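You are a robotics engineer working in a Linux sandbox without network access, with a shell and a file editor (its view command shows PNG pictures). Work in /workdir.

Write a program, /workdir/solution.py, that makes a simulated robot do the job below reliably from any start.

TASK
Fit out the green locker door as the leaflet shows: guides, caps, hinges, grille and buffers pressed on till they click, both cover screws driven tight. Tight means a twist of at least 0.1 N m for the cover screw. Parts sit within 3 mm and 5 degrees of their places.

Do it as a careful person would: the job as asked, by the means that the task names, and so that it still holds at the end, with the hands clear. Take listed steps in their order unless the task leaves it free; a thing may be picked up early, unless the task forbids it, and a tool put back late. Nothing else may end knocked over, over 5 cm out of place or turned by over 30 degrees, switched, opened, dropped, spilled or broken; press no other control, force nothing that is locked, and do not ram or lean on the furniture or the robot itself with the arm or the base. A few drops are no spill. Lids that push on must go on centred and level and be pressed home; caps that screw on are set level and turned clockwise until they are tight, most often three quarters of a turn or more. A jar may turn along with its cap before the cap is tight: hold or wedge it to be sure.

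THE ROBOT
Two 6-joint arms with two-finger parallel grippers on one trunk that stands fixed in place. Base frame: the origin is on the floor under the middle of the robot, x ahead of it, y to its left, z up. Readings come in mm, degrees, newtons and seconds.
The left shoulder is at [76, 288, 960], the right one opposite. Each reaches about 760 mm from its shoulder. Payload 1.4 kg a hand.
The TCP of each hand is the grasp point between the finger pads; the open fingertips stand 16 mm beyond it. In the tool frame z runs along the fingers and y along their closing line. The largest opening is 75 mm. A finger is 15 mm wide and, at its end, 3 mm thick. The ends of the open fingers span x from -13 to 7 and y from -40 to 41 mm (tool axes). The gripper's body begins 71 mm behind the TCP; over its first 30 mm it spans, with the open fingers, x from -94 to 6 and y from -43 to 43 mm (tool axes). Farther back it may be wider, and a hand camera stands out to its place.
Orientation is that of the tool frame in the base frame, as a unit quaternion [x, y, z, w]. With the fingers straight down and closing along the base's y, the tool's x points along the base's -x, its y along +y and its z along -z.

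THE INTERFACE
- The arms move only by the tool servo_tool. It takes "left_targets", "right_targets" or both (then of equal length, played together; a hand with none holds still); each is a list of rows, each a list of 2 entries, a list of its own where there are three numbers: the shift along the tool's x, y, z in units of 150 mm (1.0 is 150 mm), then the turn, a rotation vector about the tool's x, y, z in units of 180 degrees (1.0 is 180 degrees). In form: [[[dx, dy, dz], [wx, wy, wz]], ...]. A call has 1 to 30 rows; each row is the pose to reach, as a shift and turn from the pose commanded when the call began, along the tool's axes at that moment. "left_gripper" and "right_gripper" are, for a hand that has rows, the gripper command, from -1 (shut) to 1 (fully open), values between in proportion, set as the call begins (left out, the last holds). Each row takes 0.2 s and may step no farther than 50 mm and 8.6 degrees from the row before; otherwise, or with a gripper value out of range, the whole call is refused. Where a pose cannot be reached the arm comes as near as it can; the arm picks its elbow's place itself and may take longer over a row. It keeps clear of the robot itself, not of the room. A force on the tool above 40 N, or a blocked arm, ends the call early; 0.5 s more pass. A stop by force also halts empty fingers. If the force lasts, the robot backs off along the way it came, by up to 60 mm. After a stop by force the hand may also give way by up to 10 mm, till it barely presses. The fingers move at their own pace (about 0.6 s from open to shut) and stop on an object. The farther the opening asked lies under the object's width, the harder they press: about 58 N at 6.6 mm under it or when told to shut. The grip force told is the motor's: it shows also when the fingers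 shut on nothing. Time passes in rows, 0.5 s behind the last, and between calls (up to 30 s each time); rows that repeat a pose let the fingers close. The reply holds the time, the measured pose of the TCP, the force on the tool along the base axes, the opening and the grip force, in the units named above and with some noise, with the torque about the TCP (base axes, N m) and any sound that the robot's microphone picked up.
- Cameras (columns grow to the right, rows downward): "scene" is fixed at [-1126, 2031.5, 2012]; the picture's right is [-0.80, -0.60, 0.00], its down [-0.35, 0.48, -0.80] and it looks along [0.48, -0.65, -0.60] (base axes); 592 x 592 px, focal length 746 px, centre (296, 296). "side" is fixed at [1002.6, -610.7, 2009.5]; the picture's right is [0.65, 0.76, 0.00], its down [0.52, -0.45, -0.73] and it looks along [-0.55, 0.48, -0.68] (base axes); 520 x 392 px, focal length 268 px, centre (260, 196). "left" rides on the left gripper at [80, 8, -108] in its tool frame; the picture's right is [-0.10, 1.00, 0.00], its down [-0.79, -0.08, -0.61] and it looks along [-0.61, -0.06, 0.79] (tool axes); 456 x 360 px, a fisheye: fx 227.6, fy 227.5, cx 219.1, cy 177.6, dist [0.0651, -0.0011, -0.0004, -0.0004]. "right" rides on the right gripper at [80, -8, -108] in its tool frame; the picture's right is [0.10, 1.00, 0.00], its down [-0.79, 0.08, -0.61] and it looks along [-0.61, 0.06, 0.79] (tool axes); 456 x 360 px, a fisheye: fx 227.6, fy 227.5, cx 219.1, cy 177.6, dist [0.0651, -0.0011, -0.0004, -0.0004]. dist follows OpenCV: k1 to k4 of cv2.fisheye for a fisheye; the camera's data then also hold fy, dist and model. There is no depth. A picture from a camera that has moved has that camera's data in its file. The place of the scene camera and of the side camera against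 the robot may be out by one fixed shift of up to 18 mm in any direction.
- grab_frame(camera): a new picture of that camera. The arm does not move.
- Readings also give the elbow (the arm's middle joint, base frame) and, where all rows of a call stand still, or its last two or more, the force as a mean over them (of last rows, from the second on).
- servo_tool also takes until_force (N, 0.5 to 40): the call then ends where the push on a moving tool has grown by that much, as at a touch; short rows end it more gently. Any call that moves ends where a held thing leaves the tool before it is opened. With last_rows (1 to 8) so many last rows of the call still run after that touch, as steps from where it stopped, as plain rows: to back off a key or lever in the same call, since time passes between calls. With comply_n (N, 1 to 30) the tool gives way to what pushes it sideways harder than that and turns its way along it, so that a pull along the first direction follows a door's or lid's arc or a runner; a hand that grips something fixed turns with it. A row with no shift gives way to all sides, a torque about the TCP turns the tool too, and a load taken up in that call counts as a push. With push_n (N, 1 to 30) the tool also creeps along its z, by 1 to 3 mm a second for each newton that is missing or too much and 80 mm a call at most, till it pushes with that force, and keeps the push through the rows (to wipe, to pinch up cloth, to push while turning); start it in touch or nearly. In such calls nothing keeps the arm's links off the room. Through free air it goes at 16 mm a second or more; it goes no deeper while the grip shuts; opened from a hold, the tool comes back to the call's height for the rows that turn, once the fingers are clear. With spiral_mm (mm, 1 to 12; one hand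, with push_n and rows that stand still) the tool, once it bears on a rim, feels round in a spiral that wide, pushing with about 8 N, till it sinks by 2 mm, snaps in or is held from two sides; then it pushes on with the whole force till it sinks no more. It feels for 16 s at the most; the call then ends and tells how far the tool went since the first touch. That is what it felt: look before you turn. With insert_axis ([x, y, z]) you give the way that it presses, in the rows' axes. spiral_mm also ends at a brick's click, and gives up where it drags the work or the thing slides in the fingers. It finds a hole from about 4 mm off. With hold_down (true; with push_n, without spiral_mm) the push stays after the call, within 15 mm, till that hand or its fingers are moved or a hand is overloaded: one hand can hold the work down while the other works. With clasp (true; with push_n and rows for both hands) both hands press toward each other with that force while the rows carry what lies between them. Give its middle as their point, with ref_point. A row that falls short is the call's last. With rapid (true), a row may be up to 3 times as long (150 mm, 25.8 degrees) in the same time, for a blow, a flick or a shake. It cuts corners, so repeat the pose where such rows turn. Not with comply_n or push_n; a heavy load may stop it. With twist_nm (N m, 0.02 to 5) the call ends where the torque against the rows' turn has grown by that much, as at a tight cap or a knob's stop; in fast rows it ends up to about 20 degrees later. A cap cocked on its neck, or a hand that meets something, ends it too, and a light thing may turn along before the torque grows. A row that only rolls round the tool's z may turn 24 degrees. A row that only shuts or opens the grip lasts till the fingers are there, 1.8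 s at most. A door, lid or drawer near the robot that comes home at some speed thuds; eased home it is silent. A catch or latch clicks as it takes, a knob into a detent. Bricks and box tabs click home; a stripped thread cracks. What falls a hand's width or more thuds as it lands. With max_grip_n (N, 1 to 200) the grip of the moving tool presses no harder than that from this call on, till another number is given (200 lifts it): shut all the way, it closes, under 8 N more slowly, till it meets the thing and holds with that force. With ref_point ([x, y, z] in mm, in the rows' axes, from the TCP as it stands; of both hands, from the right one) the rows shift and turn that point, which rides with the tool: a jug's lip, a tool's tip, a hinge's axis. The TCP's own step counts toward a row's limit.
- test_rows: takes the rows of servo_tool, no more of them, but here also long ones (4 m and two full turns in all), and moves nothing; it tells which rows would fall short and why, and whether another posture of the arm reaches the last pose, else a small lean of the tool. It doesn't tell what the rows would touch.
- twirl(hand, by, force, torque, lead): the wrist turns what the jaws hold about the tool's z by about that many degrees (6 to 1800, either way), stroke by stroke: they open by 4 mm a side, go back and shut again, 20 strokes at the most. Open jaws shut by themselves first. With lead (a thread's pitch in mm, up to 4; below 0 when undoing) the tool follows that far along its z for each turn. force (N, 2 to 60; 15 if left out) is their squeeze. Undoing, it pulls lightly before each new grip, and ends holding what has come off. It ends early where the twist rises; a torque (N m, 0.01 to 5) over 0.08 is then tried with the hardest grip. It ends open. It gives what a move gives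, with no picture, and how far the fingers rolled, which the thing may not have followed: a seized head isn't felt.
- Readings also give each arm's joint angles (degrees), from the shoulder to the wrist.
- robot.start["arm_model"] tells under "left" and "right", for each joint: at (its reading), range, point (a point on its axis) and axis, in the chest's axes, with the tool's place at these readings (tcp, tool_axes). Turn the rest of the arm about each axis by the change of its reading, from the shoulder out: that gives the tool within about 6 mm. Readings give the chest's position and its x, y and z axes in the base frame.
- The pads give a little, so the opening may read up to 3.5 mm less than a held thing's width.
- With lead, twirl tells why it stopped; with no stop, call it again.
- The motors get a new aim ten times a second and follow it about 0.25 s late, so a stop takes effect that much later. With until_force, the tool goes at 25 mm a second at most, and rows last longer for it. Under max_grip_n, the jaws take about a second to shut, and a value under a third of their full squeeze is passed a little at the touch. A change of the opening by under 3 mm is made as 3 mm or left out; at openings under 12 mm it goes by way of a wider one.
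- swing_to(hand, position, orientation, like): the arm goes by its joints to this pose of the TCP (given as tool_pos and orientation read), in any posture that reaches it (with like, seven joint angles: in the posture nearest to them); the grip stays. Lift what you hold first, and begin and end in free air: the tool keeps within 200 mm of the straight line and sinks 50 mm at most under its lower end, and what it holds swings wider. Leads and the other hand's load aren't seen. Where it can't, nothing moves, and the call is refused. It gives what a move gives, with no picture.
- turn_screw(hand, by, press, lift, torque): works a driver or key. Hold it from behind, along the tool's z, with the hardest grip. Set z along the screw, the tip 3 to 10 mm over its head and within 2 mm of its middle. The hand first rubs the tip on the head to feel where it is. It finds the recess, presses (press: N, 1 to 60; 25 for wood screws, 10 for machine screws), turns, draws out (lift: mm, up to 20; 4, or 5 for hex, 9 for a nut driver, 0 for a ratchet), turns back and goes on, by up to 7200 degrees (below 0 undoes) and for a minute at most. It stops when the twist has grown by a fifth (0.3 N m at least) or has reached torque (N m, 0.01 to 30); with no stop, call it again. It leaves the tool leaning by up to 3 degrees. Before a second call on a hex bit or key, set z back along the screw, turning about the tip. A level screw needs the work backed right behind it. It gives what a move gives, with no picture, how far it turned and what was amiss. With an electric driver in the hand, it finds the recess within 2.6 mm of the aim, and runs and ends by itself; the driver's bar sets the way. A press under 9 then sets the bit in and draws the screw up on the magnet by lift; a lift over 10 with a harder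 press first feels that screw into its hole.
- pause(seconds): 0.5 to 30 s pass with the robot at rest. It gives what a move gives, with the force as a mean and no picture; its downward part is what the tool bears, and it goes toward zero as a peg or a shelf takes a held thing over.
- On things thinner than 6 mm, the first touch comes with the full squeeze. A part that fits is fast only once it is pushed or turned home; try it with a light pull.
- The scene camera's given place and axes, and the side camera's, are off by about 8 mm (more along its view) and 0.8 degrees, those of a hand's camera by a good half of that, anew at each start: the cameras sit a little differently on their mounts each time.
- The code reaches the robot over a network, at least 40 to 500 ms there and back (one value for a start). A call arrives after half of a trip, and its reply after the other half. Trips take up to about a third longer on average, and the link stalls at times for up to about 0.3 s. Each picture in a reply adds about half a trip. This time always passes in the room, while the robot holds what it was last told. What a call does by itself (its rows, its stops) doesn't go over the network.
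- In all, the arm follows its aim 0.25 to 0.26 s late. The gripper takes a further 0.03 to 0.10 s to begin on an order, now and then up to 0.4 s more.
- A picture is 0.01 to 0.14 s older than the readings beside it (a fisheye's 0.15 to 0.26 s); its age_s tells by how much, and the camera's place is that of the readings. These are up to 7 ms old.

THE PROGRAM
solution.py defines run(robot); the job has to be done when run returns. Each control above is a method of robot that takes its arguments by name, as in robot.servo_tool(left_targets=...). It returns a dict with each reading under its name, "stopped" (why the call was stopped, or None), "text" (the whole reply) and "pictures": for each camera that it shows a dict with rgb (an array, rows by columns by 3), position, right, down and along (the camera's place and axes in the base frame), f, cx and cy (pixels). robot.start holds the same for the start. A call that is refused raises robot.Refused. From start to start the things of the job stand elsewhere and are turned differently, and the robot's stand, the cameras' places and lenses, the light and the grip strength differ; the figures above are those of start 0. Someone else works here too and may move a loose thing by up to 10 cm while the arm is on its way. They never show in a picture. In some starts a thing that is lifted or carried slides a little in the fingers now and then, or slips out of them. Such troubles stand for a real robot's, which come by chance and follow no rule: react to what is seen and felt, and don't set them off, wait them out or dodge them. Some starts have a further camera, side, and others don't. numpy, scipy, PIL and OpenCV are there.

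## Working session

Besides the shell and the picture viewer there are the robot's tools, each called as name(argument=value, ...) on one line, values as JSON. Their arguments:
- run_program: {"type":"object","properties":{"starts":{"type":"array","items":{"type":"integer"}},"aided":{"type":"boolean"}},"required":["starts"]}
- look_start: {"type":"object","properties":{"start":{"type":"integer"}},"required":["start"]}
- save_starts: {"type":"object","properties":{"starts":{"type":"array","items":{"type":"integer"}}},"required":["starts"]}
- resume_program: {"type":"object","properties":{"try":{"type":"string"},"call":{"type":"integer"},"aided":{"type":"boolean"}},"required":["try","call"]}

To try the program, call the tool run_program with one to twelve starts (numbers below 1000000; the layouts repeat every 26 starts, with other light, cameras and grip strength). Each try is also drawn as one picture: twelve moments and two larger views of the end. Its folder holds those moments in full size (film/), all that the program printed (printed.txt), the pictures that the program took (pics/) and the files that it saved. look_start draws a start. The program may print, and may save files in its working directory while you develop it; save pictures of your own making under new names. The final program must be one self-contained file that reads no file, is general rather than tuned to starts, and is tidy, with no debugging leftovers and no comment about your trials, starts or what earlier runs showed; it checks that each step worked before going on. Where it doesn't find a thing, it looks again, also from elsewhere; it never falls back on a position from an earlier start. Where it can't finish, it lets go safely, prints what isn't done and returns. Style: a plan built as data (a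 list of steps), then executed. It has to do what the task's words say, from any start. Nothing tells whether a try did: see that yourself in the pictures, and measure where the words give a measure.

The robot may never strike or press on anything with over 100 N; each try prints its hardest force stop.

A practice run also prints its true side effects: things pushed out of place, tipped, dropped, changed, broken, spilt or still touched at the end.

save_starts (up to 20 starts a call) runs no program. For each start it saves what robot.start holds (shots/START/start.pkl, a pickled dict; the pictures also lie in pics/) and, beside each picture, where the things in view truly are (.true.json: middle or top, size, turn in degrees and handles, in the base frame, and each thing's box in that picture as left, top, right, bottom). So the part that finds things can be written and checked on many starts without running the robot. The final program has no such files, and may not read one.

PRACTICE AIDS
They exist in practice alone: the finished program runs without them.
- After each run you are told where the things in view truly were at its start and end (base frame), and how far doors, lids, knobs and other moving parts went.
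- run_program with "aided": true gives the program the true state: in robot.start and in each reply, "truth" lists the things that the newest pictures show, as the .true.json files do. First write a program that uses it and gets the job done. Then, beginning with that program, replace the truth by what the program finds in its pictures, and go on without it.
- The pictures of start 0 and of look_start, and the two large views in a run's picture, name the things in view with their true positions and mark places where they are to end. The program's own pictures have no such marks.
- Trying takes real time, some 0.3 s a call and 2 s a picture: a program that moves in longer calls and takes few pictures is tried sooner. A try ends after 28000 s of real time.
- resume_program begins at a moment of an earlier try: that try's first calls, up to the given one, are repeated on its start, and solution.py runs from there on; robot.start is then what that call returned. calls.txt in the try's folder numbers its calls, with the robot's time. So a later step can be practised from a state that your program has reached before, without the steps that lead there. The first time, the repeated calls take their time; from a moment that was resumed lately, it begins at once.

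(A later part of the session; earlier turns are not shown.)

```bash
cd /workdir; cat src/76_fitting.py
```

```text
# ---------------------------------------------------------------- fitting parts

MOVES = 30
# Where fingertips may press on a part, and how far apart.
PRESS_POINTS = {"grille": ((0, 0, 16.2), 26), "hinge": ((-2, 0, 2.5), 0), "stiffener": ((0, 0, 15.7), 14)}
SQUARE, SCREW_HEAD, THREAD = 8, 10.5, 6
COVER_TOP = FLOOR + 33.6
TWIST = 0.17
# The tries at a seat: how the aim is shifted along the camera's line of sight, and whether the hand then feels around.
PECKS = [(0, False), (0, False), (1, True), (-1, False), (0, True)]


def height(arm, seat):
    """How far the load's centre is above where it would be in the seat."""
    log("  height", offset(arm.pose @ arm.load.pose, seat))  #DBG
    return carry(arm.pose @ arm.load.pose - seat, arm.load.part.kind.centre)[2]


def riding(seat, host):
    """A seat on a part that can turn in its own, moved along with that part."""
    return shifted(seat, (carry(host.pose @ inverse(host.seat), seat[:3, 3]) - seat[:3, 3]) * (1, 1, 0))


class Fitter(Handler):
    """Carries out the steps of the job."""

    def named(self, name):
        return next(part for part in self.parts if part.kind.name == name)

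    def routes(self, step, part, shunned=(), highest=FLOOR):
        return Routes(part.kind, step.goals(), self.arms, Room(self.bodies(part), shunned), highest, step.pressed_in_hand)

    def gather(self, _):
        """Bring far parts nearer, while the empty door lets the hands reach out low over it."""
        for part in [part for part in self.parts if part.kind.pinches and remoteness(self.arms, part.centre) > 10]:
            step = next(step for step in PLAN if step.name == part.kind.name)
            with contextlib.suppress(Trouble):
                self.work(step, part, self.routes(step, part, highest=0), aside=True)

    def fit(self, step):
        """Bring the loose part for which that is easiest to the step's place, and see that it sits there."""
        loose = [part for part in self.parts if part.kind.name == step.name and not part.fitted] or [self.search(step.name)]
        offers = [(part, self.routes(step, part)) for part in loose]
        self.work(step, *min(offers, key=lambda offer: offer[1].best_pick(offer[0].pose)[0]))

    def work(self, step, part, routes=None, aside=False):
        """Take the next move that the part's state calls for, till it is fitted, or only set aside on the board."""
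        routes, shunned, presses = routes or self.routes(step, part), [], 0
        for _ in range(MOVES):
            holder, self.attempt = next((arm for arm in self.arms if arm.load), None), None
            try:
                if holder and aside:
                    return self.lay_down(holder, routes.room, routes.any_place(holder))
                if holder:
                    self.deliver(holder, step, routes)
                elif not part.sure:
                    part = self.search(step.name, part)
                elif step.name in PRESS_POINTS and within(part.kind.apart(part.pose, step.seat), 14, 20) and presses < 4:
                    presses += 1
                    self.press(part, step, presses > 2)
                else:
                    presses = 0
                    self.fetch(part, routes)
            except Mishap as mishap:
                log("  MISHAP", mishap)  #DBG
                self.back_off()
                if self.attempt is not None:
                    shunned.append(self.attempt)
                    routes = self.routes(step, part, shunned, routes.highest)
            if part.fitted:
                return None
        raise Trouble(f"the {step.name} does not go home")

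    def fetch(self, part, routes):
        """Take a part in the hold that its best route starts with, or else in any way that gets it out, or else shove it."""
        cost, hold, tool = routes.best_pick(part.pose)
        log(" fetch %.1f" % cost, part.centre, describe(routes, hold, tool))  #DBG
        if np.isfinite(cost) and routes.room.wariness(tool) < 1.5:
            arm, grip = divmod(hold, len(routes.grips.poses))
            part.pose = tool @ inverse(routes.grips.poses[grip])
            return self.take(self.arms[arm], part, tool, routes.grips.widths[grip], hold)
        grips = rough_grips(part, self.arms, routes.room)
        log(" rough", [round(each[0], 1) for each in grips[:3]])  #DBG
        pushes = [] if grips and grips[0][0] < 2.2 else shoves(part, self.arms, routes.room)
        if pushes:
            log(" shove %.1f" % pushes[0][0], pushes[0][1].hand, pushes[0][2][:3, 2], *pushes[0][3:])  #DBG
            return self.shove(pushes[0][1], part, *pushes[0][2:])
        if not grips:
            raise Trouble(f"no hand can take the {part.kind.name}")
        _, arm, tool, gap = grips[0]
        return self.take(arm, part, tool, gap - 6)

    def deliver(self, arm, step, routes):
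        """Bring the load to its place, or lay it down where it can be taken in a better way."""
        pose, goal = (None, None) if arm.load.hold is None else routes.best_place(arm.load.hold)
        log(" deliver", goal, None if pose is None else pose[:3, 3])  #DBG
        if goal is None:
            self.lay_down(arm, routes.room, routes.any_place(arm) if pose is None else pose)
        else:
            self.insert(arm, step, routes.room, pose, goal > 0)

    def insert(self, arm, step, room, seat, leans):
        """Lower the load into its seat, aiming anew while it stands on the rim, and let go. A leaning one is not pressed."""
        part, load, aim = arm.load.part, arm.load, seat
        rim = part.kind.filling[:, 2].min() - room.tight.clearance(carry(seat, part.kind.filling))
        for tries, (peck, feeling) in enumerate(PECKS):
            view = self.hover(arm, room, aim, rim + (7 if tries else 10))
            if step.on:
                aim = riding(seat, self.track(self.named(step.on), [view]))
            ray, self.attempt = unit(view.camera[:3, 3] - aim[:3, 3]), aim @ inverse(load.pose)
            shift = (rim - 0.7) * Z + peck * unit(ray * (1, 1, 0)) * 0.6 / max(ray[2], 0.35)
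            arm.ease_to(shifted(self.attempt, shift), np.clip(part.kind.model.radius, 25, 120))
            if leans and step.framed:
                arm.ease_to(shifted(self.attempt, shift * (1, 1, 0)))
                arm.creep(arm.pose, 2 * unit(seat[:3, 2] * (1, 1, 0)))
            else:
                arm.push(min(step.push, 5), 10)
                self.press_home(arm, step, aim, rim, feeling and strut(arm.pose) < 35, leans)
                arm.push(1, 4)
            above = height(arm, aim)
            if arm.clicked or (abs(above) < 2.5 if step.pressed_in_hand else above < max(3, rim - 4)):
                self.release(arm)
                return self.inspect(arm, part, step)
            self.feel_rim(arm, rim - above, rim / 2 if step.clicks else 2.5)
        load.hold, part.seen_close = None, False
        raise Mishap(f"the {step.name} did not find its seat")

    def press_home(self, arm, step, seat, rim, feeling, leans):
        """Push on a load that is not yet home, and feel around for the seat if that is wanted."""
        def short():
            return not arm.clicked and (step.clicks or height(arm, seat) > 1.5)

        def entered():
            return height(arm, seat) < rim - 3 or (step.clicks and rim < 6)

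        if short() and feeling and not entered():
            arm.push(8, 10, spiral_mm=8)
        if short() and entered() and not leans:
            arm.push(max(step.push, 9))
            if short() and feeling:
                arm.push(max(step.push, 8), 10, spiral_mm=4)
            if short() and step.pressed_in_hand and height(arm, seat) < 2.5:
                arm.push(1, 4)
                arm.push(step.push + 4)

    def feel_rim(self, arm, rise, limit):
        """A load that stands on the rim tells how low it hangs, which a picture along the camera's ray does not."""
        view = self.look(arm)
        pose = arm.pose @ arm.load.pose
        if abs(rise) < limit:
            ray = unit(view.camera[:3, 3] - carry(pose, arm.load.part.kind.centre))
            arm.load.pose = inverse(arm.pose) @ shifted(pose, 0.8 * rise * ray)

    def track(self, host, views):
        """Find how far a part has turned in its seat, and take along those that are hooked on it."""
        loads = [(arm.load.part.kind.model, arm.pose @ arm.load.pose) for arm in self.arms if arm.load]
        for scales in ((), (4, 2), (2, 1), (1, 1)):
            others = FURNITURE + self.bodies(host) + loads
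            host.pose = fit_body(host.kind.model, host.pose, views, lambda _: others, np.array([0.2, 0.2, 0.02, 0.02, 0.02, 5]), scales)
            for part in self.parts:
                if part.host is host:
                    part.pose = riding(part.seat, host)
        log("  host", offset(host.pose, host.seat))  #DBG
        [show(self, view, host, "host") for view in views]  #DBG
        return host

    def inspect(self, arm, part, step):
        """Look at a part that has been let go at its place, and note whether it sits there."""
        kind, views = part.kind, [self.look(arm)]
        seat = min((step.seat @ turn for turn in kind.symmetry), key=lambda pose: np.linalg.norm(offset(pose, part.pose)[3:]))
        part.seat, part.host, released = seat, step.on and self.named(step.on), part.pose
        if part.host:
            seat = riding(seat, self.track(part.host, views))
        for _ in range(3):
            evidence = [self.evidence(view, part) for view in views]
            home = refined(kind, seat, evidence, (2, 1, 1), False, 0.12)
            starts = [shifted(seat, 4 * Z), released] + [shifted(seat, (x, 0, 3)) for x in (-6, 6) if step.framed and not arm.clicked]
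            free = ranked(refined(kind, pose, evidence, (4, 2, 2, 1, 1), False, 0.6) for pose in starts)[0]
            miss = kind.apart(home.pose, seat)
            sits = home.sharpness > 0.3 and within(miss, 2, 3.5) and (free.score < 1.15 * home.score + 3 or within(kind.apart(free.pose, seat), 2, 3.5))
            sits = sits or (arm.clicked and (home.sharpness > 0.5 or len(views) > 2 and free.sharpness < home.sharpness + 0.5))
            log("  inspect", sits, arm.clicked, home.info, miss, free.info, kind.apart(free.pose, seat))  #DBG
            show(self, views[-1], home if sits else free, "ok" if sits else "bad")  #DBG
            if sits or len(views) > 2:
                break
            views += self.look_at(carry(seat, kind.centre), views)
        part.pose, part.host = (nudged(seat, miss * LEVEL), part.host) if sits else (free.pose, None)
        part.sure, part.fitted, part.level = sits or free.sharpness > 0.5, sits and (arm.clicked or not step.clicks), False

    def square(self, step):
        """Take the follower by its square and turn it back, if hooking the rods on has turned it."""
        part = self.named(step.name)
        for _ in range(5):
            views = self.look_at(part.centre, [])
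            views += self.look_at(part.centre, views)
            turn = offset(part.seat, self.track(part, views).pose) * (0, 0, 0, 0, 0, 1)
            if abs(turn[5]) < 2:
                return
            room = Room(self.bodies(part))
            holds, widths = holds_at(part.kind, [part.pose], self.arms, room, 10), grips_of(part.kind).widths
            holds = holds.only(widths[holds.holds % len(widths)] == SQUARE)
            if not len(holds.costs):
                break
            arm, tool = self.arms[holds.holds[holds.costs.argmin()] // len(widths)], squared(holds.tools[holds.costs.argmin()])
            self.travel(arm, shifted(tool, HOVER * Z), SQUARE + 8)
            self.look(arm)
            arm.glide(shifted(tool, 7 * Z), 40)
            arm.ease_to(tool)
            with self.pinching(arm, SQUARE, SQUARE + 8):
                arm.glide(nudged(arm.pose, turn, part.centre), 20, still=2)
            part.pose = nudged(part.pose, turn)
            arm.glide(shifted(arm.pose, HOVER * Z), 40)
        raise Trouble("the follower stays turned")

    def fingertips_on(self, part):
        """The arm and the pose in which its fingertips best press on a part."""
        point, opening = PRESS_POINTS[part.kind.name]
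        room, spot = Room(self.bodies()), carry(part.pose, point)
        leans = np.array(list(itertools.product(range(-90, 91, 10), range(0, 54, 4), (0, -12, 12, -24, 24) if opening == 0 else (0,))))
        turns = [rot(heading * Z) @ rot(roll * X) @ leaning(0, pitch) for heading, pitch, roll in leans]
        tools = np.array([frame(spot - turn @ (6.3 * (turn[2, 0] < -0.01), 0, 16.7), turn) for turn in turns])
        clear = (room.for_tips(tools, opening, reliefs=[room.close])[0] > -3) & (room.for_rest(tools, opening) > 5)
        costs = np.array([reach_cost(arm, tools) for arm in self.arms]) + np.abs(leans) @ (1 / 300, 1 / 100, 1 / 80)
        costs += 0.4 * sum(tips < -3 for tips in room.for_tips(tools, opening, reliefs=[room.tight, room.exact.grown(3), room.loose]))
        hand, best = np.unravel_index(np.where(clear, costs, np.inf).argmin(), costs.shape)
        if not clear[best] or np.isinf(costs[hand, best]):
            raise Mishap(f"no fingertip reaches the {part.kind.name}")
        return self.arms[hand], tools[best]

    def press(self, part, step, feeling):
        """Slide a part that lies on its seat into line with the fingertips, and press it home if it was nearly in line."""
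        arm, tool = self.fingertips_on(part)
        grip = inverse(part.pose) @ tool
        self.travel(arm, shifted(tool, HOVER * Z), PRESS_POINTS[step.name][1])
        part.pose = refined(part.kind, part.pose, [self.evidence(self.look(arm), part)], (2, 1, 1), False, 0.15).pose
        arm.glide(shifted(part.pose @ grip, 9 * Z), 40)
        arm.ease_to(shifted(part.pose @ grip, 2 * Z))
        arm.clicked, miss = False, part.kind.apart(step.seat, part.pose) * LEVEL
        log("  press", part.kind.apart(step.seat, part.pose))  #DBG
        if step.framed and angle_between(part.pose[:3, 2], Z) > 3.5 and not feeling:
            miss[:2] += 2.5 * unit(part.pose[:2, 2])
        goal = nudged(arm.pose, 1.1 * miss, part.centre)
        arm.push(2, 6)
        arm.wipe(goal)
        part.pose = nudged(part.pose, miss / 2, part.centre)
        if feeling and not arm.clicked and strut(arm.pose) < 35:
            arm.push(8, 10, spiral_mm=3)
        if within(miss, 2.5, 4) and not arm.clicked:
            arm.push(step.push + 4 * feeling)
            arm.push(1, 5)
        part.fitted = arm.clicked
        arm.rise(HOVER * Z)
        self.inspect(arm, part, step)

    def stroke(self, place):
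        """The arm and its poses for the longest clockwise stroke with the fingertips on a screw's head."""
        headings, offers = np.arange(150, -151, -7.5), []
        for arm, lean in itertools.product(self.arms, range(0, 36, 5)):
            pad = leaning(0, lean) @ np.array([(0.4 + min(lean, 15) / 5, 0, 15), (6.3, 0, 16.7)]).T
            tool = frame((-pad[0, 0], 0, COVER_TOP + 1.4 - pad[2, 1]), leaning(0, lean))
            tools = np.array([frame(np.multiply(place, (1, 1, 0)), heading * Z) @ tool for heading in headings])
            runs = [list(run) for fine, run in itertools.groupby(range(len(tools)), (arm.reach(tools)[1] > 4).__getitem__) if fine]
            for run in runs:
                spare = max(0, len(run) - 25) // 2
                offers.append((min(len(run), 25) - lean * 0.4, arm, tools[run[spare:len(run) - spare]]))
        if not offers:
            raise Trouble("no hand reaches a cover screw")
        return max(offers, key=first)[1:]

    def drive(self, step):
        """Turn a screw in between the fingertips, stroke by stroke, till two strokes in a row meet the twist."""
        screw = min((part for part in self.parts if part.seat is not None), key=lambda part: np.linalg.norm(part.seat[:3, 3] - step.seat[:3, 3]))
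        arm, tools = self.stroke(step.place)
        self.travel(arm, shifted(tools[0], 16 * Z), 22)
        if self.head_height(arm, screw) is None and not screw.sure:
            self.work(step, self.search(step.name, screw))
            raise Mishap("a cover screw was out of its hole")
        turned, stops = 0, 0
        while stops < 2:
            if turned > 400 * THREAD + 1000:
                raise Mishap("a cover screw does not get tight")
            arm.ease_to(tools[0])
            screw.sure = False
            with self.pinching(arm, SCREW_HEAD, 22):
                screw.sure = True
                free = arm.follow([arm.joints_for(tool) for tool in tools[1:]], twist_nm=TWIST)
                done = int(np.argmin([np.linalg.norm(offset(tool, arm.pose)[3:]) for tool in tools]))
            turned, stops = turned + max(7.5 * done, 30), 0 if free else 1 + stops * (done < 5)
            log("  stroke", turned, stops, offset(arm.pose, tools[done]))  #DBG
            if stops < 2:
                arm.follow([arm.joints_for(shifted(tool, 2.5 * Z)) for tool in tools[done::-1]], still=3)
                if turned % 900 < 7.5 * len(tools):
                    self.look(arm)
        self.withdraw(arm, 22)
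        if self.head_height(arm, screw) != 0 and turned < 330 * THREAD:
            raise Mishap("a cover screw is stuck before it is home")

    def head_height(self, arm, screw):
        """Look how much of a screw's thread is still out. None if the screw is not seen in its hole."""
        evidence = [self.evidence(self.look(arm), screw)]
        heads = {height: judged(screw.kind, shifted(screw.seat, (height - THREAD) * Z), evidence) for height in range(0, THREAD + 1, 2)}
        height = max(heads, key=lambda height: heads[height].score)
        log("  heads", *[head.info for head in heads.values()])  #DBG
        show(self, evidence[0].view, heads[height], "screw")  #DBG
        screw.pose = heads[height].pose
        return height if heads[height].score > 2 else None

    def finish(self):
        """Lay down what is still held, and take the hands away."""
        for arm in self.arms:
            with contextlib.suppress(Trouble):
                if arm.load:
                    part, arm.load.hold = arm.load.part, None
                    routes = Routes(part.kind, [(part.pose, 0)], self.arms, Room(self.bodies()))
                    self.lay_down(arm, routes.room, routes.any_place(arm))
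        for arm in self.arms:
            with contextlib.suppress(Trouble):
                self.park(arm)
```

```bash
cd /workdir; cat src/50_arm.py
```

```text
# ---------------------------------------------------------------- the arms

FRICTION = np.array([0.04, 0.25, 0.08, 0.45, 0.38, 0.5])
BACKLASH = np.array([0.16, 0.05, 0.03, 0.04, 0.08, 0.08])
STICKINESS = np.array([0.3, 0.6, 0.3, 2.5, 2.5, 0.8])
JOINT_SCATTER = np.array([0.1, 0.05, 0.05, 0.08, 0.12, 0.12])
POSE_SCATTER = np.diag([0.4, 0.4, 0.4, 0.1, 0.1, 0.1]) ** 2
ERROR_SPREADS = np.r_[1, 1.5, 1.5, 3, 2, 2.5, 2, 2, 3, 0.5, 0.7, 0.4, 15, 15, 15, 0.6, 1, 2, 0.04, 0.1, 0.3, 1, [0.4] * 6]
WIDEST = 75.0
TOUCH = 13.0
LEVEL = np.array([1, 1, 0, 0, 0, 1])


class Trouble(Exception):
    """The job cannot go on."""


class Mishap(Trouble):
    """A move did not go as it should, and may be tried again."""


class Arm:
    """An arm with its hand. It learns from the hand's pictures where it truly stands in the kit's frame."""

    def __init__(self, robot, hand):
        self.robot, self.hand = robot, hand
        self.base = np.eye(4)
        self.errors, self.doubt = np.zeros(len(ERROR_SPREADS)), np.diag(ERROR_SPREADS ** 2)
        self.sightings = []
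        self.drag, self.slack, self.residue = np.zeros(6), np.zeros(6), np.zeros(6)
        self.joints = joint_angles(hand, robot.start)
        self.read(robot.start)
        picture = robot.start["pictures"][hand]
        self.lens = Lens(picture)
        self.mount = inverse(self.read_pose) @ camera_pose(picture)
        self.cast = np.array([0, -0.06, 4.8], np.float32)
        self.load, self.parked, self.clicked = None, False, False

    def read(self, reply):
        self.reply = reply
        self.gap = reply[f"{self.hand}_finger_gap"]
        self.force = np.array(reply[f"{self.hand}_contact_force"])
        self.read_pose = frame(reply[f"{self.hand}_tool_pos"],
                               Rotation.from_quat(reply[f"{self.hand}_orientation"]).as_matrix())
        joints = joint_angles(self.hand, reply)
        tool, points, axes = forward(self.hand, joints)
        slopes = jacobian(tool, points, axes)[:3]
        joints += slopes.T @ np.linalg.solve(slopes @ slopes.T + 0.5 * np.eye(3), self.read_pose[:3, 3] - tool[:3, 3])
        self.slack = np.clip(self.slack - (joints - self.joints), -BACKLASH, BACKLASH)
        self.residue = self.residue * np.exp(-np.abs(joints - self.joints).max() / 60)
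        self.joints = joints

    def predict(self, joints, slack):
        """The true pose of the hand at these joint readings, and its slopes by the errors of the arm."""
        zero, mount, base, sag, play = np.split(self.errors, (6, 12, 18, 22))
        torques = gravity_torques(*forward(self.hand, joints))
        tool, points, axes = forward(self.hand, joints + zero + np.r_[0, sag, 0] * torques + (1 + play) * slack)
        stand = nudged(self.base, base, carry(self.base, shoulder(self.hand)))
        pose = stand @ tool @ frame(mount[:3], mount[3:])
        slopes = jacobian(pose, carry(stand, points), axes @ stand[:3, :3].T)
        return pose, np.c_[slopes, lever(np.zeros(3), pose[:3, :3]), lever(pose[:3, 3] - carry(stand, shoulder(self.hand))),
                           (slopes * torques)[:, 1:5], slopes * slack]

    @property
    def pose(self):
        return nudged(self.predict(self.joints, self.slack)[0], self.residue)

    def uncertainty(self):
        slopes = self.predict(self.joints, self.slack)[1]
        return slopes @ self.doubt @ slopes.T + scatter(slopes)

    def learn(self, pose, information):
        """Take in a pose of the hand that a picture gave, with what the picture alone says about it."""
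        slopes = self.predict(self.joints, self.slack)[1]
        weight = np.linalg.inv(np.eye(6) + information @ scatter(slopes)) @ information
        pull = np.linalg.solve(self.uncertainty(), offset(pose, self.pose))
        measured = nudged(pose, np.linalg.solve(information + 1e-2 * np.eye(6), pull))
        self.sightings = self.sightings[:16] + self.sightings[16:][-30:] + [(self.joints, self.slack, measured, weight)]
        for _ in range(3 if len(self.sightings) < 4 else 1):
            total, push = np.diag(ERROR_SPREADS ** -2.0), -self.errors / ERROR_SPREADS ** 2
            for joints, slack, seen, trust in self.sightings:
                expected, slopes = self.predict(joints, slack)
                miss = offset(seen, expected)
                trust = trust / (1 + miss @ trust @ miss / 40 * (len(self.sightings) >= 4))
                total, push = total + slopes.T @ trust @ slopes, push + slopes.T @ trust @ miss
            self.doubt = np.linalg.inv(total)
            self.errors = self.errors + self.doubt @ push
        expected, slopes = self.predict(self.joints, self.slack)
        loose = JOINT_SCATTER ** 2 * (slopes[:, :6].T @ np.linalg.solve(scatter(slopes), offset(pose, expected)))
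        self.slack = np.clip(self.slack + loose, -BACKLASH, BACKLASH)
        self.residue = offset(pose, self.predict(self.joints, self.slack)[0])

    def forget(self, joints):
        self.sightings = [sighting for sighting in self.sightings if sighting[0] is not joints]

    def outward(self, spot):
        """The level way from the arm's upright axis to a spot."""
        return (spot - carry(self.base, shoulder(self.hand) + 60 * X) - self.errors[12:15]) * (1, 1, 0)

    def reach(self, poses):
        """Joint readings for these true poses, roughly, and how far inside the arm's range they lie."""
        zero, mount, base, sag, _ = np.split(self.errors, (6, 12, 18, 22))
        stand = nudged(self.base, base, carry(self.base, shoulder(self.hand)))
        return solve(self.hand, inverse(stand) @ poses @ inverse(frame(mount[:3], mount[3:])),
                     zero + np.r_[0, sag, 0] * [0, 13, 6.5, 0.5, 0, 0])

    def joints_for(self, pose):
        """The joint readings that bring the hand from where it is to this true pose."""
        aim = pose
        for _ in range(2):
            joints = self.reach(aim)[0]
            aim = nudged(aim, offset(pose, nudged(self.predict(joints, self.slack)[0], self.residue)))
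        joints = self.reach(aim)[0]
        slack = np.clip(self.slack - (joints - self.joints) * 2, -BACKLASH, BACKLASH)
        return joints - (slack - self.slack) * (1 + self.errors[22:])

    def call(self, rows, opening=None, **options):
        """Move through these poses, given from the present one. False if a push or a twist was stopped."""
        if opening is not None:
            options[f"{self.hand}_gripper"] = float(np.clip(2 * opening / WIDEST - 1, -1, 1))
        rows = [[(row[:3, 3] / 150).tolist(), (rotvec(row) / 180).tolist()] for row in rows]
        try:
            self.read(self.robot.servo_tool(**{f"{self.hand}_targets": rows}, **options))
        except self.robot.Refused as refusal:
            raise Mishap(str(refusal)) from refusal
        trace(self, rows, options)  #DBG
        self.parked, self.clicked = False, self.clicked or "snap" in self.reply["text"].partition("heard:")[2]
        if self.reply["stopped"] and not options.keys() & {"twist_nm", "push_n"}:
            raise Mishap(self.reply["stopped"])
        return not self.reply["stopped"]

    def follow(self, path, still=1, **options):
        """Go through these joint readings, one to a row, leading each joint by its friction."""
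        for first in range(0, len(path), 24):
            aim, last, rows = forward(self.hand, self.joints + FRICTION * self.drag)[0], self.joints, [np.eye(4)]
            for joints in path[first:first + 24]:
                self.drag, last = np.clip(self.drag + (joints - last) / 0.08, -1, 1), joints
                rows.append(inverse(aim) @ forward(self.hand, joints + FRICTION * self.drag)[0])
            steps = [blend(a, b, k / n) for a, b in itertools.pairwise(rows)
                     for n in [rows_between(a, b, 49, 8.4)] for k in range(1, n + 1)]
            steps += steps[-1:] * still * (first + 24 >= len(path))
            if not self.call(steps[:30], **options):
                return False
        return True

    def glide(self, pose, speed=60, **options):
        """Go along a straight line to a true pose, at about this many mm a second."""
        start = self.pose
        shares = eased(rows_between(start, pose, speed / 5, min(5, speed / 15)))
        return self.follow([self.joints_for(blend(start, pose, share)) for share in shares], **options)

    def rise(self, shift):
        """Get clear of what was touched. The arm's springs may take up much of the first move."""
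        goal = shifted(self.pose, shift)
        for _ in range(3):
            if offset(goal, self.pose)[2] > 6:
                self.glide(goal, 40, still=3)

    def swing(self, *stops, **options):
        """Go by the joints through these readings."""
        path = []
        for start, end in itertools.pairwise((self.joints, *stops)):
            poses = [forward(self.hand, joints)[0] for joints in np.linspace(start, end, 9)]
            rows = max(rows_between(a, b, 38 / 8, 6.5 / 8) for a, b in itertools.pairwise(poses))
            path += [start + (end - start) * share for share in eased(rows)]
        return self.follow(path, **options)

    def creep(self, aim, shift=(0, 0, 0), span=40):
        """Take one small step: on by this shift, and part of the way to the aim that the last step missed.

        The sticky wrist joints are spared, unless a miss in heading matters for a load of this span."""
        weights = np.r_[1, 1, 1, 0.7, 0.7, np.radians(span)]
        slopes = self.predict(self.joints, self.slack)[1][:, :6] * weights[:, None]
        step = 0.7 * np.linalg.solve(slopes.T @ slopes + np.diag(STICKINESS ** 2), slopes.T @ (weights * offset(aim, self.pose)))
        step += self.reach(shifted(aim, shift))[0] - self.reach(aim)[0]
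        step -= (np.clip(self.slack - 2 * step, -BACKLASH, BACKLASH) - self.slack) * (1 + self.errors[22:])
        step[2] = max(step[2], min(0, ELBOW_STRAIGHT + LEAST_BEND - 1 - self.joints[2]))
        self.drag = np.clip(self.drag + step / FRICTION, -1, 1)
        row = inverse(forward(self.hand, self.joints)[0]) @ forward(self.hand, self.joints + step)[0]
        count = rows_between(np.eye(4), row, 6, 3)
        self.call([blend(np.eye(4), row, (k + 1) / count) for k in range(count)])

    def ease_to(self, aim, span=40, up=Z):
        """Come down on a pose in small steps, each of which corrects the last. Gives the height at which it ends."""
        height = offset(self.pose, aim)[:3] @ up
        for above, below in itertools.pairwise(np.linspace(height, 0, int(abs(height) / 1.6) + 2)):
            if self.force[2] < TOUCH:
                self.creep(shifted(aim, above * up), (below - above) * up, span)
        for _ in range(3):
            if self.force[2] < TOUCH and np.linalg.norm(offset(self.pose, aim)[:3] * (1, 1, 0.6)) > 0.9:
                self.creep(aim, span=span)
        log("   eased", offset(self.pose, aim), "TOUCH" * int(self.force[2] >= TOUCH))  #DBG
        return offset(self.pose, aim)[2]

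    def wait(self, rows=1, **options):
        return self.call([np.eye(4)] * rows, **options)

    def downward(self, force):
        """The options that make a move press straight down with this force."""
        return {"push_n": float(force), "insert_axis": (-self.pose[2, :3]).tolist()}

    def push(self, force, rows=8, **options):
        return self.wait(rows, **self.downward(min(force, 33 * np.cos(np.radians(strut(self.pose))))), **options)

    def wipe(self, goal):
        """Slide the hand to a pose while it presses lightly, asking for more till the soft wrist has truly followed."""
        start, asked, gain = self.pose, np.zeros(6), 1.0
        for _ in range(10):
            before, step = self.pose, offset(goal, self.pose) * LEVEL
            if within(step, 0.8, 1.5) or step[:2] @ offset(goal, start)[:2] < 0:
                break
            step[:2] *= min(gain, 7 / (np.linalg.norm(step[:2]) + 1e-6))
            self.glide(nudged(before, step), 10, still=2, **self.downward(2))
            followed = offset(self.pose, before)[:2] @ step[:2] > 0.4 * step[:2] @ step[:2]
            asked, gain = asked + step, 1.0 if followed else 1.7 * gain
        log("   wiped", offset(goal, start), offset(self.pose, start), asked)  #DBG
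        excess = (asked - offset(self.pose, start)) * LEVEL
        if not within(excess, 4, 4):
            self.glide(nudged(self.pose, -0.6 * excess), 25, **self.downward(2))


def strut(tools):
    """The slant of the line from the soft wrist to the fingertips. A hand that presses down pushes along it."""
    return np.degrees(np.arccos(-tools[..., 2, :3] @ unit((44, 0, 240))))


def scatter(slopes):
    return POSE_SCATTER + slopes[:, :6] * JOINT_SCATTER ** 2 @ slopes[:, :6].T


def rows_between(a, b, shift, turn):
    step = offset(b, a)
    return max(1, int(np.ceil(max(np.linalg.norm(step[:3]) / shift, np.linalg.norm(step[3:]) / turn))))


def eased(rows):
    """Shares of a way, row by row, with no step longer than one of so many even ones; it starts and ends softly."""
    steps = np.r_[[0.5] * (rows > 2), np.ones(rows - (rows > 1)), [0.5, 0.15] if rows > 1 else []]
    return np.cumsum(steps) / steps.sum()


def camera_pose(picture):
    return squared(frame(picture["position"], np.array([picture["right"], picture["down"], picture["along"]]).T))
```

```bash
cd /workdir; cat src/74_handling.py src/80_plan.py src/25_kinds.py
```

```text
# ---------------------------------------------------------------- handling parts

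HOVER = 28.0
SLIDE = np.diag([5, 0.8, 5, 3, 15, 3.0]) ** 2


def upward(tool):
    """The way up that keeps the pads in their planes."""
    return unit(Z - tool[:3, 1] * tool[2, 1])


def squeezed(kind, pose, width):
    """The pose of a part in the tool's frame once the pads, this far apart, have squared it."""
    lines = [(angle_between(line, Y), line, carry(pose @ turn, centre))
             for centre, axis, across, *_ in kind.pinches if abs(across - width) < 2
             for turn in kind.symmetry for line in np.outer(BOTH, (pose @ turn)[:3, :3] @ axis)]
    angle, line, centre = min(lines, key=first, default=(90, None, None))
    return nudged(pose, np.r_[0, -centre[1], 0, rotvec(turn_onto(line, Y))], centre) if angle < 50 else pose


class Handler(Bench):
    """Takes parts up, carries them and lays them down."""

    attempt = None

    def vantage(self, arm, room, part, tool):
        """A pose over the tool's from which the camera has a clear view of a part, and not too flat a one."""
        heights = HOVER + np.array([0, 15, 35, 60])
        poses = np.array([shifted(tool, height * upward(tool)) for height in heights])
        points = carry(part.pose, part.kind.skin[::4])[:, None]
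        rays = (poses @ arm.mount)[:, None, None, :3, 3] - points
        clear = (room.exact.clearance(points + rays * np.linspace(0.02, 1, 50)[:, None]) > -1).mean(1)
        steep = np.minimum(unit(rays)[..., 2].mean((1, 2)) / 0.4, 1)
        return poses[np.argmax(clear * steep - heights / 300 - (arm.reach(poses)[1] < 0.5))]

    def recheck(self, arm, part):
        """Look at a part from where the hand is, and make sure that it lies as it was thought to."""
        evidence = [self.evidence(self.look(arm), part)]
        seen = refined(part.kind, part.pose, evidence, (2, 2, 1, 1), part.level, 0.3)
        twins = [] if part.seen_close else [refined(part.kind, pose, evidence, (2, 1, 1), False, 0.3) for pose in part.kind.twins(seen.pose)]
        part.sure = (seen.sharpness > 0.5 and within(part.kind.apart(seen.pose, part.pose), 4, 8)
                     and all(twin.score < 1.05 * seen.score for twin in twins))
        log("  recheck", part.sure, seen.info, part.kind.apart(seen.pose, part.pose), *[twin.info for twin in twins])  #DBG
        show(self, evidence[0].view, seen, "re")  #DBG
        if not part.sure:
            raise Mishap(f"the {part.kind.name} does not lie as it did")
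        part.pose = seen.pose

    def take(self, arm, part, tool, width, hold=None):
        """Come down on a part, shut the fingers on it and lift it. Without a planned hold, any width will do."""
        room, grip, up = Room(self.bodies(part)), inverse(part.pose) @ tool, upward(tool)
        opening, self.attempt = width + 6 if hold is None else room.opening(tool, width), tool
        self.travel(arm, self.vantage(arm, room, part, tool), opening)
        self.recheck(arm, part)
        tool = part.pose @ grip
        arm.glide(shifted(tool, 7 * up), 40)
        if arm.ease_to(tool, up=up) > 3:
            raise Mishap(f"the hand touched something above the {part.kind.name}")
        if arm.force[2] > TOUCH or room.for_tips(tool, width, reliefs=[room.exact])[0] < 1.5:
            arm.push(1.5, 4)
        part.sure = False
        arm.wait(4, opening=0)
        if arm.gap < 2.5:
            self.withdraw(arm, opening)
            raise Mishap(f"the fingers missed the {part.kind.name}")
        miss, axes = inverse(tool) @ arm.pose, arm.pose[:3, :3]
        doubt = np.diag([0, 0, 0, 1.5, 3, 1.5]) ** 2
        doubt[:3, :3] = axes.T @ np.diag([1.3, 1.3, 0.6]) ** 2 @ axes * np.outer((1, 0.4, 1), (1, 0.4, 1))
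        arm.load = Load(part, inverse(grip @ frame(miss[:3, 3] * (1, 0, 1), rotvec(miss) * Y)), doubt, arm.gap + part.kind.give, hold)
        if hold is None or abs(arm.load.width - width) > 2:
            arm.load.pose, arm.load.doubt, arm.load.hold = squeezed(part.kind, arm.load.pose, arm.load.width), 6 * doubt, None
        part.sure, part.fitted, part.host, self.attempt, arm.clicked = True, False, None, None, False
        arm.glide(shifted(arm.pose, HOVER * Z), 40, still=0)

    def shove(self, arm, part, tool, stroke, wipes):
        """Come down beside a part and push it along, or wipe over it where there is no room beside it."""
        self.attempt, before = tool, part.centre
        self.travel(arm, self.vantage(arm, Room(self.bodies(part)), part, tool), 0)
        self.recheck(arm, part)
        tool, part.sure = shifted(tool, (part.centre - before) * (1, 1, 0)), False
        arm.glide(shifted(tool, 7 * Z), 40)
        arm.ease_to(tool)
        if wipes:
            arm.push(2, 5)
        arm.glide(shifted(arm.pose, stroke), 4 if wipes else 20, **arm.downward(2) if wipes else {})
        part.pose = shifted(part.pose, stroke - 5 * unit(stroke))
        arm.rise(HOVER * Z - 4 * unit(stroke))

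    def withdraw(self, arm, opening):
        arm.wait(3, opening=opening)
        arm.load = None
        arm.rise(HOVER * upward(arm.pose))

    def release(self, arm):
        arm.load.part.pose, arm.load.part.fitted = arm.pose @ arm.load.pose, arm.clicked
        self.withdraw(arm, Room(self.bodies()).opening(arm.pose, arm.load.width))

    def find_load(self, view):
        """Find how the part sits in the fingers; it may have slid. False if the picture does not show that."""
        load, evidence = view.arm.load, self.evidence(view)
        kind, guess = load.part.kind, view.pose @ load.pose
        spread = lever(carry(guess, kind.model.middle) - carry(view.pose, 7 * Z), view.pose[:3, :3])
        steady, slid = (judged(kind, fit_body(kind.model, guess, [view], lambda _: evidence.bodies, spread @ doubt @ spread.T, scales), [evidence])
                        for doubt, scales in ((load.doubt, (2, 2, 1, 1)), (SLIDE, (8, 4, 4, 2, 2, 1, 1))))
        best = slid if slid.score > 1.15 * steady.score + 3 or (slid.score > steady.score and slid.sharpness > steady.sharpness + 0.4) else steady
        log("  inhand", best is slid, steady.info, offset(steady.pose, guess), slid.info, offset(slid.pose, guess))  #DBG
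        show(self, view, best, "in")  #DBG
        if best.sharpness > 0.3:
            load.pose = inverse(view.pose) @ best.pose
        return best.sharpness > 0.3

    def can_reach(self, arm, room, pose):
        """Whether the hand can bring its load to this pose, as it holds it now."""
        tool, width = pose @ inverse(arm.load.pose), arm.load.width
        return arm.reach(tool)[1] > -0.5 and room.for_tips(tool, width, reliefs=[room.close])[0] > -2 and room.for_rest(tool, width) > -1

    def hover(self, arm, room, pose, height):
        """Hold the load this high over a pose and look at both. The route is dropped if the load sits badly for it."""
        self.travel(arm, shifted(pose, height * Z) @ inverse(arm.load.pose))
        self.check_grip(arm)
        view = self.look(arm)
        if not (self.find_load(view) and self.can_reach(arm, room, pose)) and arm.load.hold is not None:
            arm.load.hold = None
            raise Mishap(f"the {arm.load.part.kind.name} sits badly in the fingers")
        return view

    def check_grip(self, arm):
        if arm.gap < 1.5:
            part, part.pose, part.sure = arm.load.part, arm.pose @ arm.load.pose, False
            arm.load = None
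            raise Mishap(f"the {part.kind.name} slipped out")

    def lay_down(self, arm, room, pose):
        """Leave the load on the ground at about this pose."""
        part = arm.load.part
        self.hover(arm, room, pose, 12 - min(0, room.exact.clearance(carry(pose, part.kind.skin))))
        tool = pose @ inverse(arm.load.pose)
        sink = min(room.exact.clearance(carry(pose, part.kind.skin)), room.for_tips(tool, arm.load.width, reliefs=[room.exact])[0])
        arm.glide(shifted(tool, (5 - sink) * Z), 30)
        arm.ease_to(shifted(tool, (-0.7 - sink) * Z))
        self.release(arm)
        part.pose, part.level = GROUND.rested(part.kind, part.pose), True

    def back_off(self):
        """After a mishap, note what has been lost and rise from whatever was touched."""
        for arm in self.arms:
            with contextlib.suppress(Mishap):
                if not arm.parked:
                    if arm.load:
                        arm.wait(3)
                        self.check_grip(arm)
                    if arm.load and arm.clicked:
                        self.release(arm)
                    arm.rise(offset(self.overhead(arm, Room(self.bodies()), arm.pose, arm.gap), arm.pose)[:3])

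    def persist(self, action, *arguments):
        """Do something, and begin it again after a mishap."""
        for _ in range(3):
            try:
                return action(*arguments)
            except Mishap as mishap:
                log("  MISHAP", mishap)  #DBG
                self.back_off()
        return action(*arguments)

    @contextlib.contextmanager
    def pinching(self, arm, width, opening):
        """Shut the fingers on a fixed thing of about this width, and open them again whatever happens."""
        try:
            arm.wait(3, opening=0)
            if abs(arm.gap + 0.8 - width) > 3:
                raise Mishap("the fingers did not meet what they were shut on")
            yield
        finally:
            arm.wait(3, opening=opening)


# ---------------------------------------------------------------- the job

@dataclass(frozen=True)
class Step:
    """A part goes to a place on the door, perhaps into a frame or onto another part.

    It is pushed with some force, and may be set down with a lean where the arms are short."""
    name: str
    place: tuple = ()
    heading: float = 0
    push: float = 6
    clicks: bool = False
    lean: float = 0
    framed: bool = False
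    on: str | None = None
    action: str = "fit"

    @property
    def seat(self):
        return frame(np.add(self.place, FLOOR * Z), self.heading * Z)

    @property
    def pressed_in_hand(self):
        return self.clicks and self.name not in PRESS_POINTS

    def goals(self):
        """The poses in which the part may be let go, each with a cost."""
        corners, goals = KINDS[self.name].model.corners, [(self.seat, 0)]
        for lean, axis in itertools.product(np.arange(4, self.lean + 1, 4), (X, -X, Y, -Y) if self.name == "hinge" else (-Y,)):
            pose = self.seat @ frame(turn=lean * axis)
            goals.append((shifted(pose, (FLOOR - carry(pose, corners)[:, 2].min()) * Z), 0.2 + lean * 0.04))
        return goals


PLAN = [
    Step("far parts", action="gather"),
    Step("lock case", (LOCK, 0, 0)),
    Step("follower", (LOCK, 0, 0)),
    Step("barrel", (LOCK, 22, 0)),
    Step("dead bolt", (LOCK, -26, 4.2)),
    Step("rod guide", (LOCK - 15, 135, 0), push=22, clicks=True),
    Step("rod guide", (LOCK + 15, -135, 0), push=22, clicks=True),
    Step("latch rod", (LOCK - 15, 0, 14), on="follower"),
    Step("latch rod", (LOCK + 15, 0, 14), heading=180, on="follower"),
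    Step("follower", action="square"),
    Step("lock cover", (LOCK, 0, 0.6)),
    Step("cover screw", (LOCK, 68, 25.6), push=3),
    Step("cover screw", (LOCK, -68, 25.6), push=3),
    Step("cover screw", (LOCK, 68, 25.6), action="drive"),
    Step("cover screw", (LOCK, -68, 25.6), action="drive"),
    Step("grille", (76, 0, 0), push=23, clicks=True, lean=40, framed=True),
    Step("hinge", (75.7, 108, 0), push=22, clicks=True, lean=8),
    Step("hinge", (75.7, -108, 0), push=22, clicks=True, lean=8),
    Step("stiffener", (22, 0, 0), lean=16),
    Step("push cap", (22, 141.8, 2), push=20, clicks=True),
    Step("push cap", (22, -141.8, 2), push=20, clicks=True),
    Step("buffer", (-92, 103, 0), push=20, clicks=True),
    Step("buffer", (-92, -103, 0), push=20, clicks=True),
]


def run(robot):
    fitter, left = Fitter(robot), list(PLAN)
    try:
        fitter.persist(fitter.survey)
        while left:
            fitter.persist(getattr(fitter, left[0].action), left[0])
            left.pop(0)
    except Trouble as trouble:
        print(f"Stopped: {trouble}. Not done:", ", ".join(f"{step.action} {step.name}" for step in left))
    fitter.finish()


# ---------------------------------------------------------------- kinds of parts

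ROUND = [frame(turn=Z * angle) for angle in range(0, 360, 15)]
HALF_TURN = ROUND[::12]


class Pinch(NamedTuple):
    """A point between the pads, their closing line, the width there, a cost, and where on the pads (x, z, cost) it may lie."""
    centre: tuple
    axis: np.ndarray
    width: float
    cost: float
    pads: tuple = ((0, 2, 0), (0, 7, 0.05), (0, 10.5, 0.15), (0, 13, 0.35), (3.5, 13, 0.55), (-3, 13, 0.55))


class Kind:
    """A kind of part: its shape, its main paint, the turns that leave it as it was, where it can be pinched and how far it gives there."""

    def __init__(self, name, paint, symmetry=ROUND[:1], pinches=(), give=0.8):
        self.name, self.model, self.paint, self.symmetry, self.give = name, SHAPES[name], paint, symmetry, give
        self.pinches = [Pinch(*pinch) for pinch in pinches]
        self.cell = float(np.clip(self.model.radius / 20, 1.5, 4))
        self.filling = self.model.filling(0.7 * self.cell)
        self.centre, self.bulk, self.tumbles = self.filling.mean(0), ConvexHull(self.model.corners).area, bool(pinches)
        self.skin = np.concatenate([solid.edge_points(8) for solid in self.model.solids])

    def apart(self, a, b):
        """The least step between two poses of such a part, about its centre."""
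        steps = [offset(a @ turn @ frame(self.centre), b @ frame(self.centre)) for turn in self.symmetry]
        step = min(steps, key=lambda step: np.linalg.norm(step[3:]))
        if self.symmetry is ROUND:
            step[3:] = rotvec(turn_onto(b[:3, 2], a[:3, 2]))
        return step

    def rests(self):
        """The poses in which it lies still with its centre over the origin, each with the tilt that would tip it."""
        if not self.tumbles:
            return [(frame(-self.centre * (1, 1, 0) - self.model.low[2] * Z), 90)]
        found, corners = [], self.model.corners - self.centre
        if self.symmetry is ROUND:
            sides = np.array(list(itertools.product(BOTH, BOTH)))
            corners = np.array([(*side * np.hypot(x, y).round(2), z) for x, y, z in self.model.corners for side in sides]) - self.centre * Z
        for *down, height in np.unique(np.round(ConvexHull(corners).equations, 4), axis=0) * (1, 1, 1, -1):
            pose = frame(height * Z, turn_onto(down, -Z))
            points = carry(pose, corners)
            inset = cv2.pointPolygonTest(cv2.convexHull(points[points[:, 2] < 0.1, :2].astype(np.float32)), (0, 0), True)
            found.append((pose @ frame(-self.centre), np.degrees(np.arctan2(inset, height))))
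        rests = []
        for pose, steadiness in sorted(found, key=lambda rest: -rest[1]):
            if steadiness > -4 and all(angle_between(pose[2, :3], (other @ turn)[2, :3]) > 30
                                      for other, _ in rests for turn in self.symmetry):
                rests.append((pose, steadiness))
        return rests

    def twins(self, pose):
        """The poses in which it would look much the same."""
        poses = [pose]
        for axis in (Z, X, Y):
            other = pose @ nudged(np.eye(4), np.r_[0, 0, 0, 180 * axis], self.model.middle)
            if self.tumbles and all(np.linalg.norm(self.apart(other, each)[3:]) > 10 for each in poses):
                poses.append(other)
        return poses[1:]

    def headings(self, rest, step):
        """The rest turned about the upright in steps of about so many degrees, but for turns that change nothing."""
        same = sum(angle_between(rest[2, :3], (rest @ turn)[2, :3]) < 1 for turn in self.symmetry)
        return [frame(turn=Z * angle) @ rest for angle in np.linspace(0, 360 / same, max(1, round(360 / same / step)), False)]


KINDS = {kind.name: kind for kind in (
    Kind("lock case", "steel", pinches=[((0, y, 8), X, 50, abs(y) / 60) for y in (0, 18, -18)]),
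    Kind("barrel", "brass", pinches=[((0, 0, 19), X, 15.2, 0), ((0, 0, 12), X, 15.2, 0), ((0, 5.4, 19), Y, 26.1, 0.15),
                                     ((0, 0, 12.7), Z, 25.7, 0.2)]),
    Kind("follower", "brass", HALF_TURN, [((0, 0, 23), Y, 8, 0), ((0, 0, 9), Y, 15, 0.1), ((0, 0, 20.5), X, 35, 0.4)]),
    Kind("dead bolt", "slate", pinches=[((-8, 0, 18), Y, 11.6, 0), ((-8, 0, 18), X, 13.3, 0.05), ((0, 0, 6.5), Y, 14, 0.1),
                                        ((0, 0, 5.5), X, 38, 0.2), ((-8, 0, 11.7), Z, 23.5, 0.2)]),
    Kind("rod guide", "white", HALF_TURN, [((0, 0, 13), X, 26, 0), ((0, 0, 19), X, 26, 0), ((0, 0, 11), Y, 15.6, 0.1)]),
    Kind("latch rod", "steel", [np.eye(4), frame(4 * Z, 180 * Y)],
         [((0, y, 4.3), X, 10, abs(y - 75) / 150) for y in (35, 50, 85, 100)]),
    Kind("lock cover", "green", HALF_TURN, [((0, y, 25), X, 56, abs(y) / 80) for y in (0, 22, -22)]),
    Kind("cover screw", "steel", ROUND, [((0, 0, 15.7), X, 10.5, 0), ((0, 0, 7), X, 6, 0.3)]),
    Kind("grille", "cream", HALF_TURN, [((0, y, 13.5), X, 35.6, abs(y) / 60) for y in (0, 18, -18)]),
    Kind("hinge", "steel", pinches=[((14.5, 0, 19.5), Y, 58, 0), ((14.5, 0, 19.5), X, 12.6, 0.3),
                                    ((-2, 0, 1.7), Y, 52, 1.0, [(5.2, 15.2, 0)])]),
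    Kind("stiffener", "steel", HALF_TURN, [((0, y, 13), X, 25.6, abs(y) / 80) for y in (0, 25, -25)]),
    Kind("push cap", "rubber", ROUND, [((0, 0, 10.5), X, 15.8, 0), ((0, 0, 9.6), Z, 19.3, 0.3)]),
    Kind("buffer", "red", ROUND, [((0, 0, 11), X, 14, 0), ((0, 0, 15), X, 14, 0.05), ((0, 0, 11), Z, 22, 0.1)], 3.5),
    Kind("screwdriver", "amber"),
    Kind("leaflet", "print"),
)}
```

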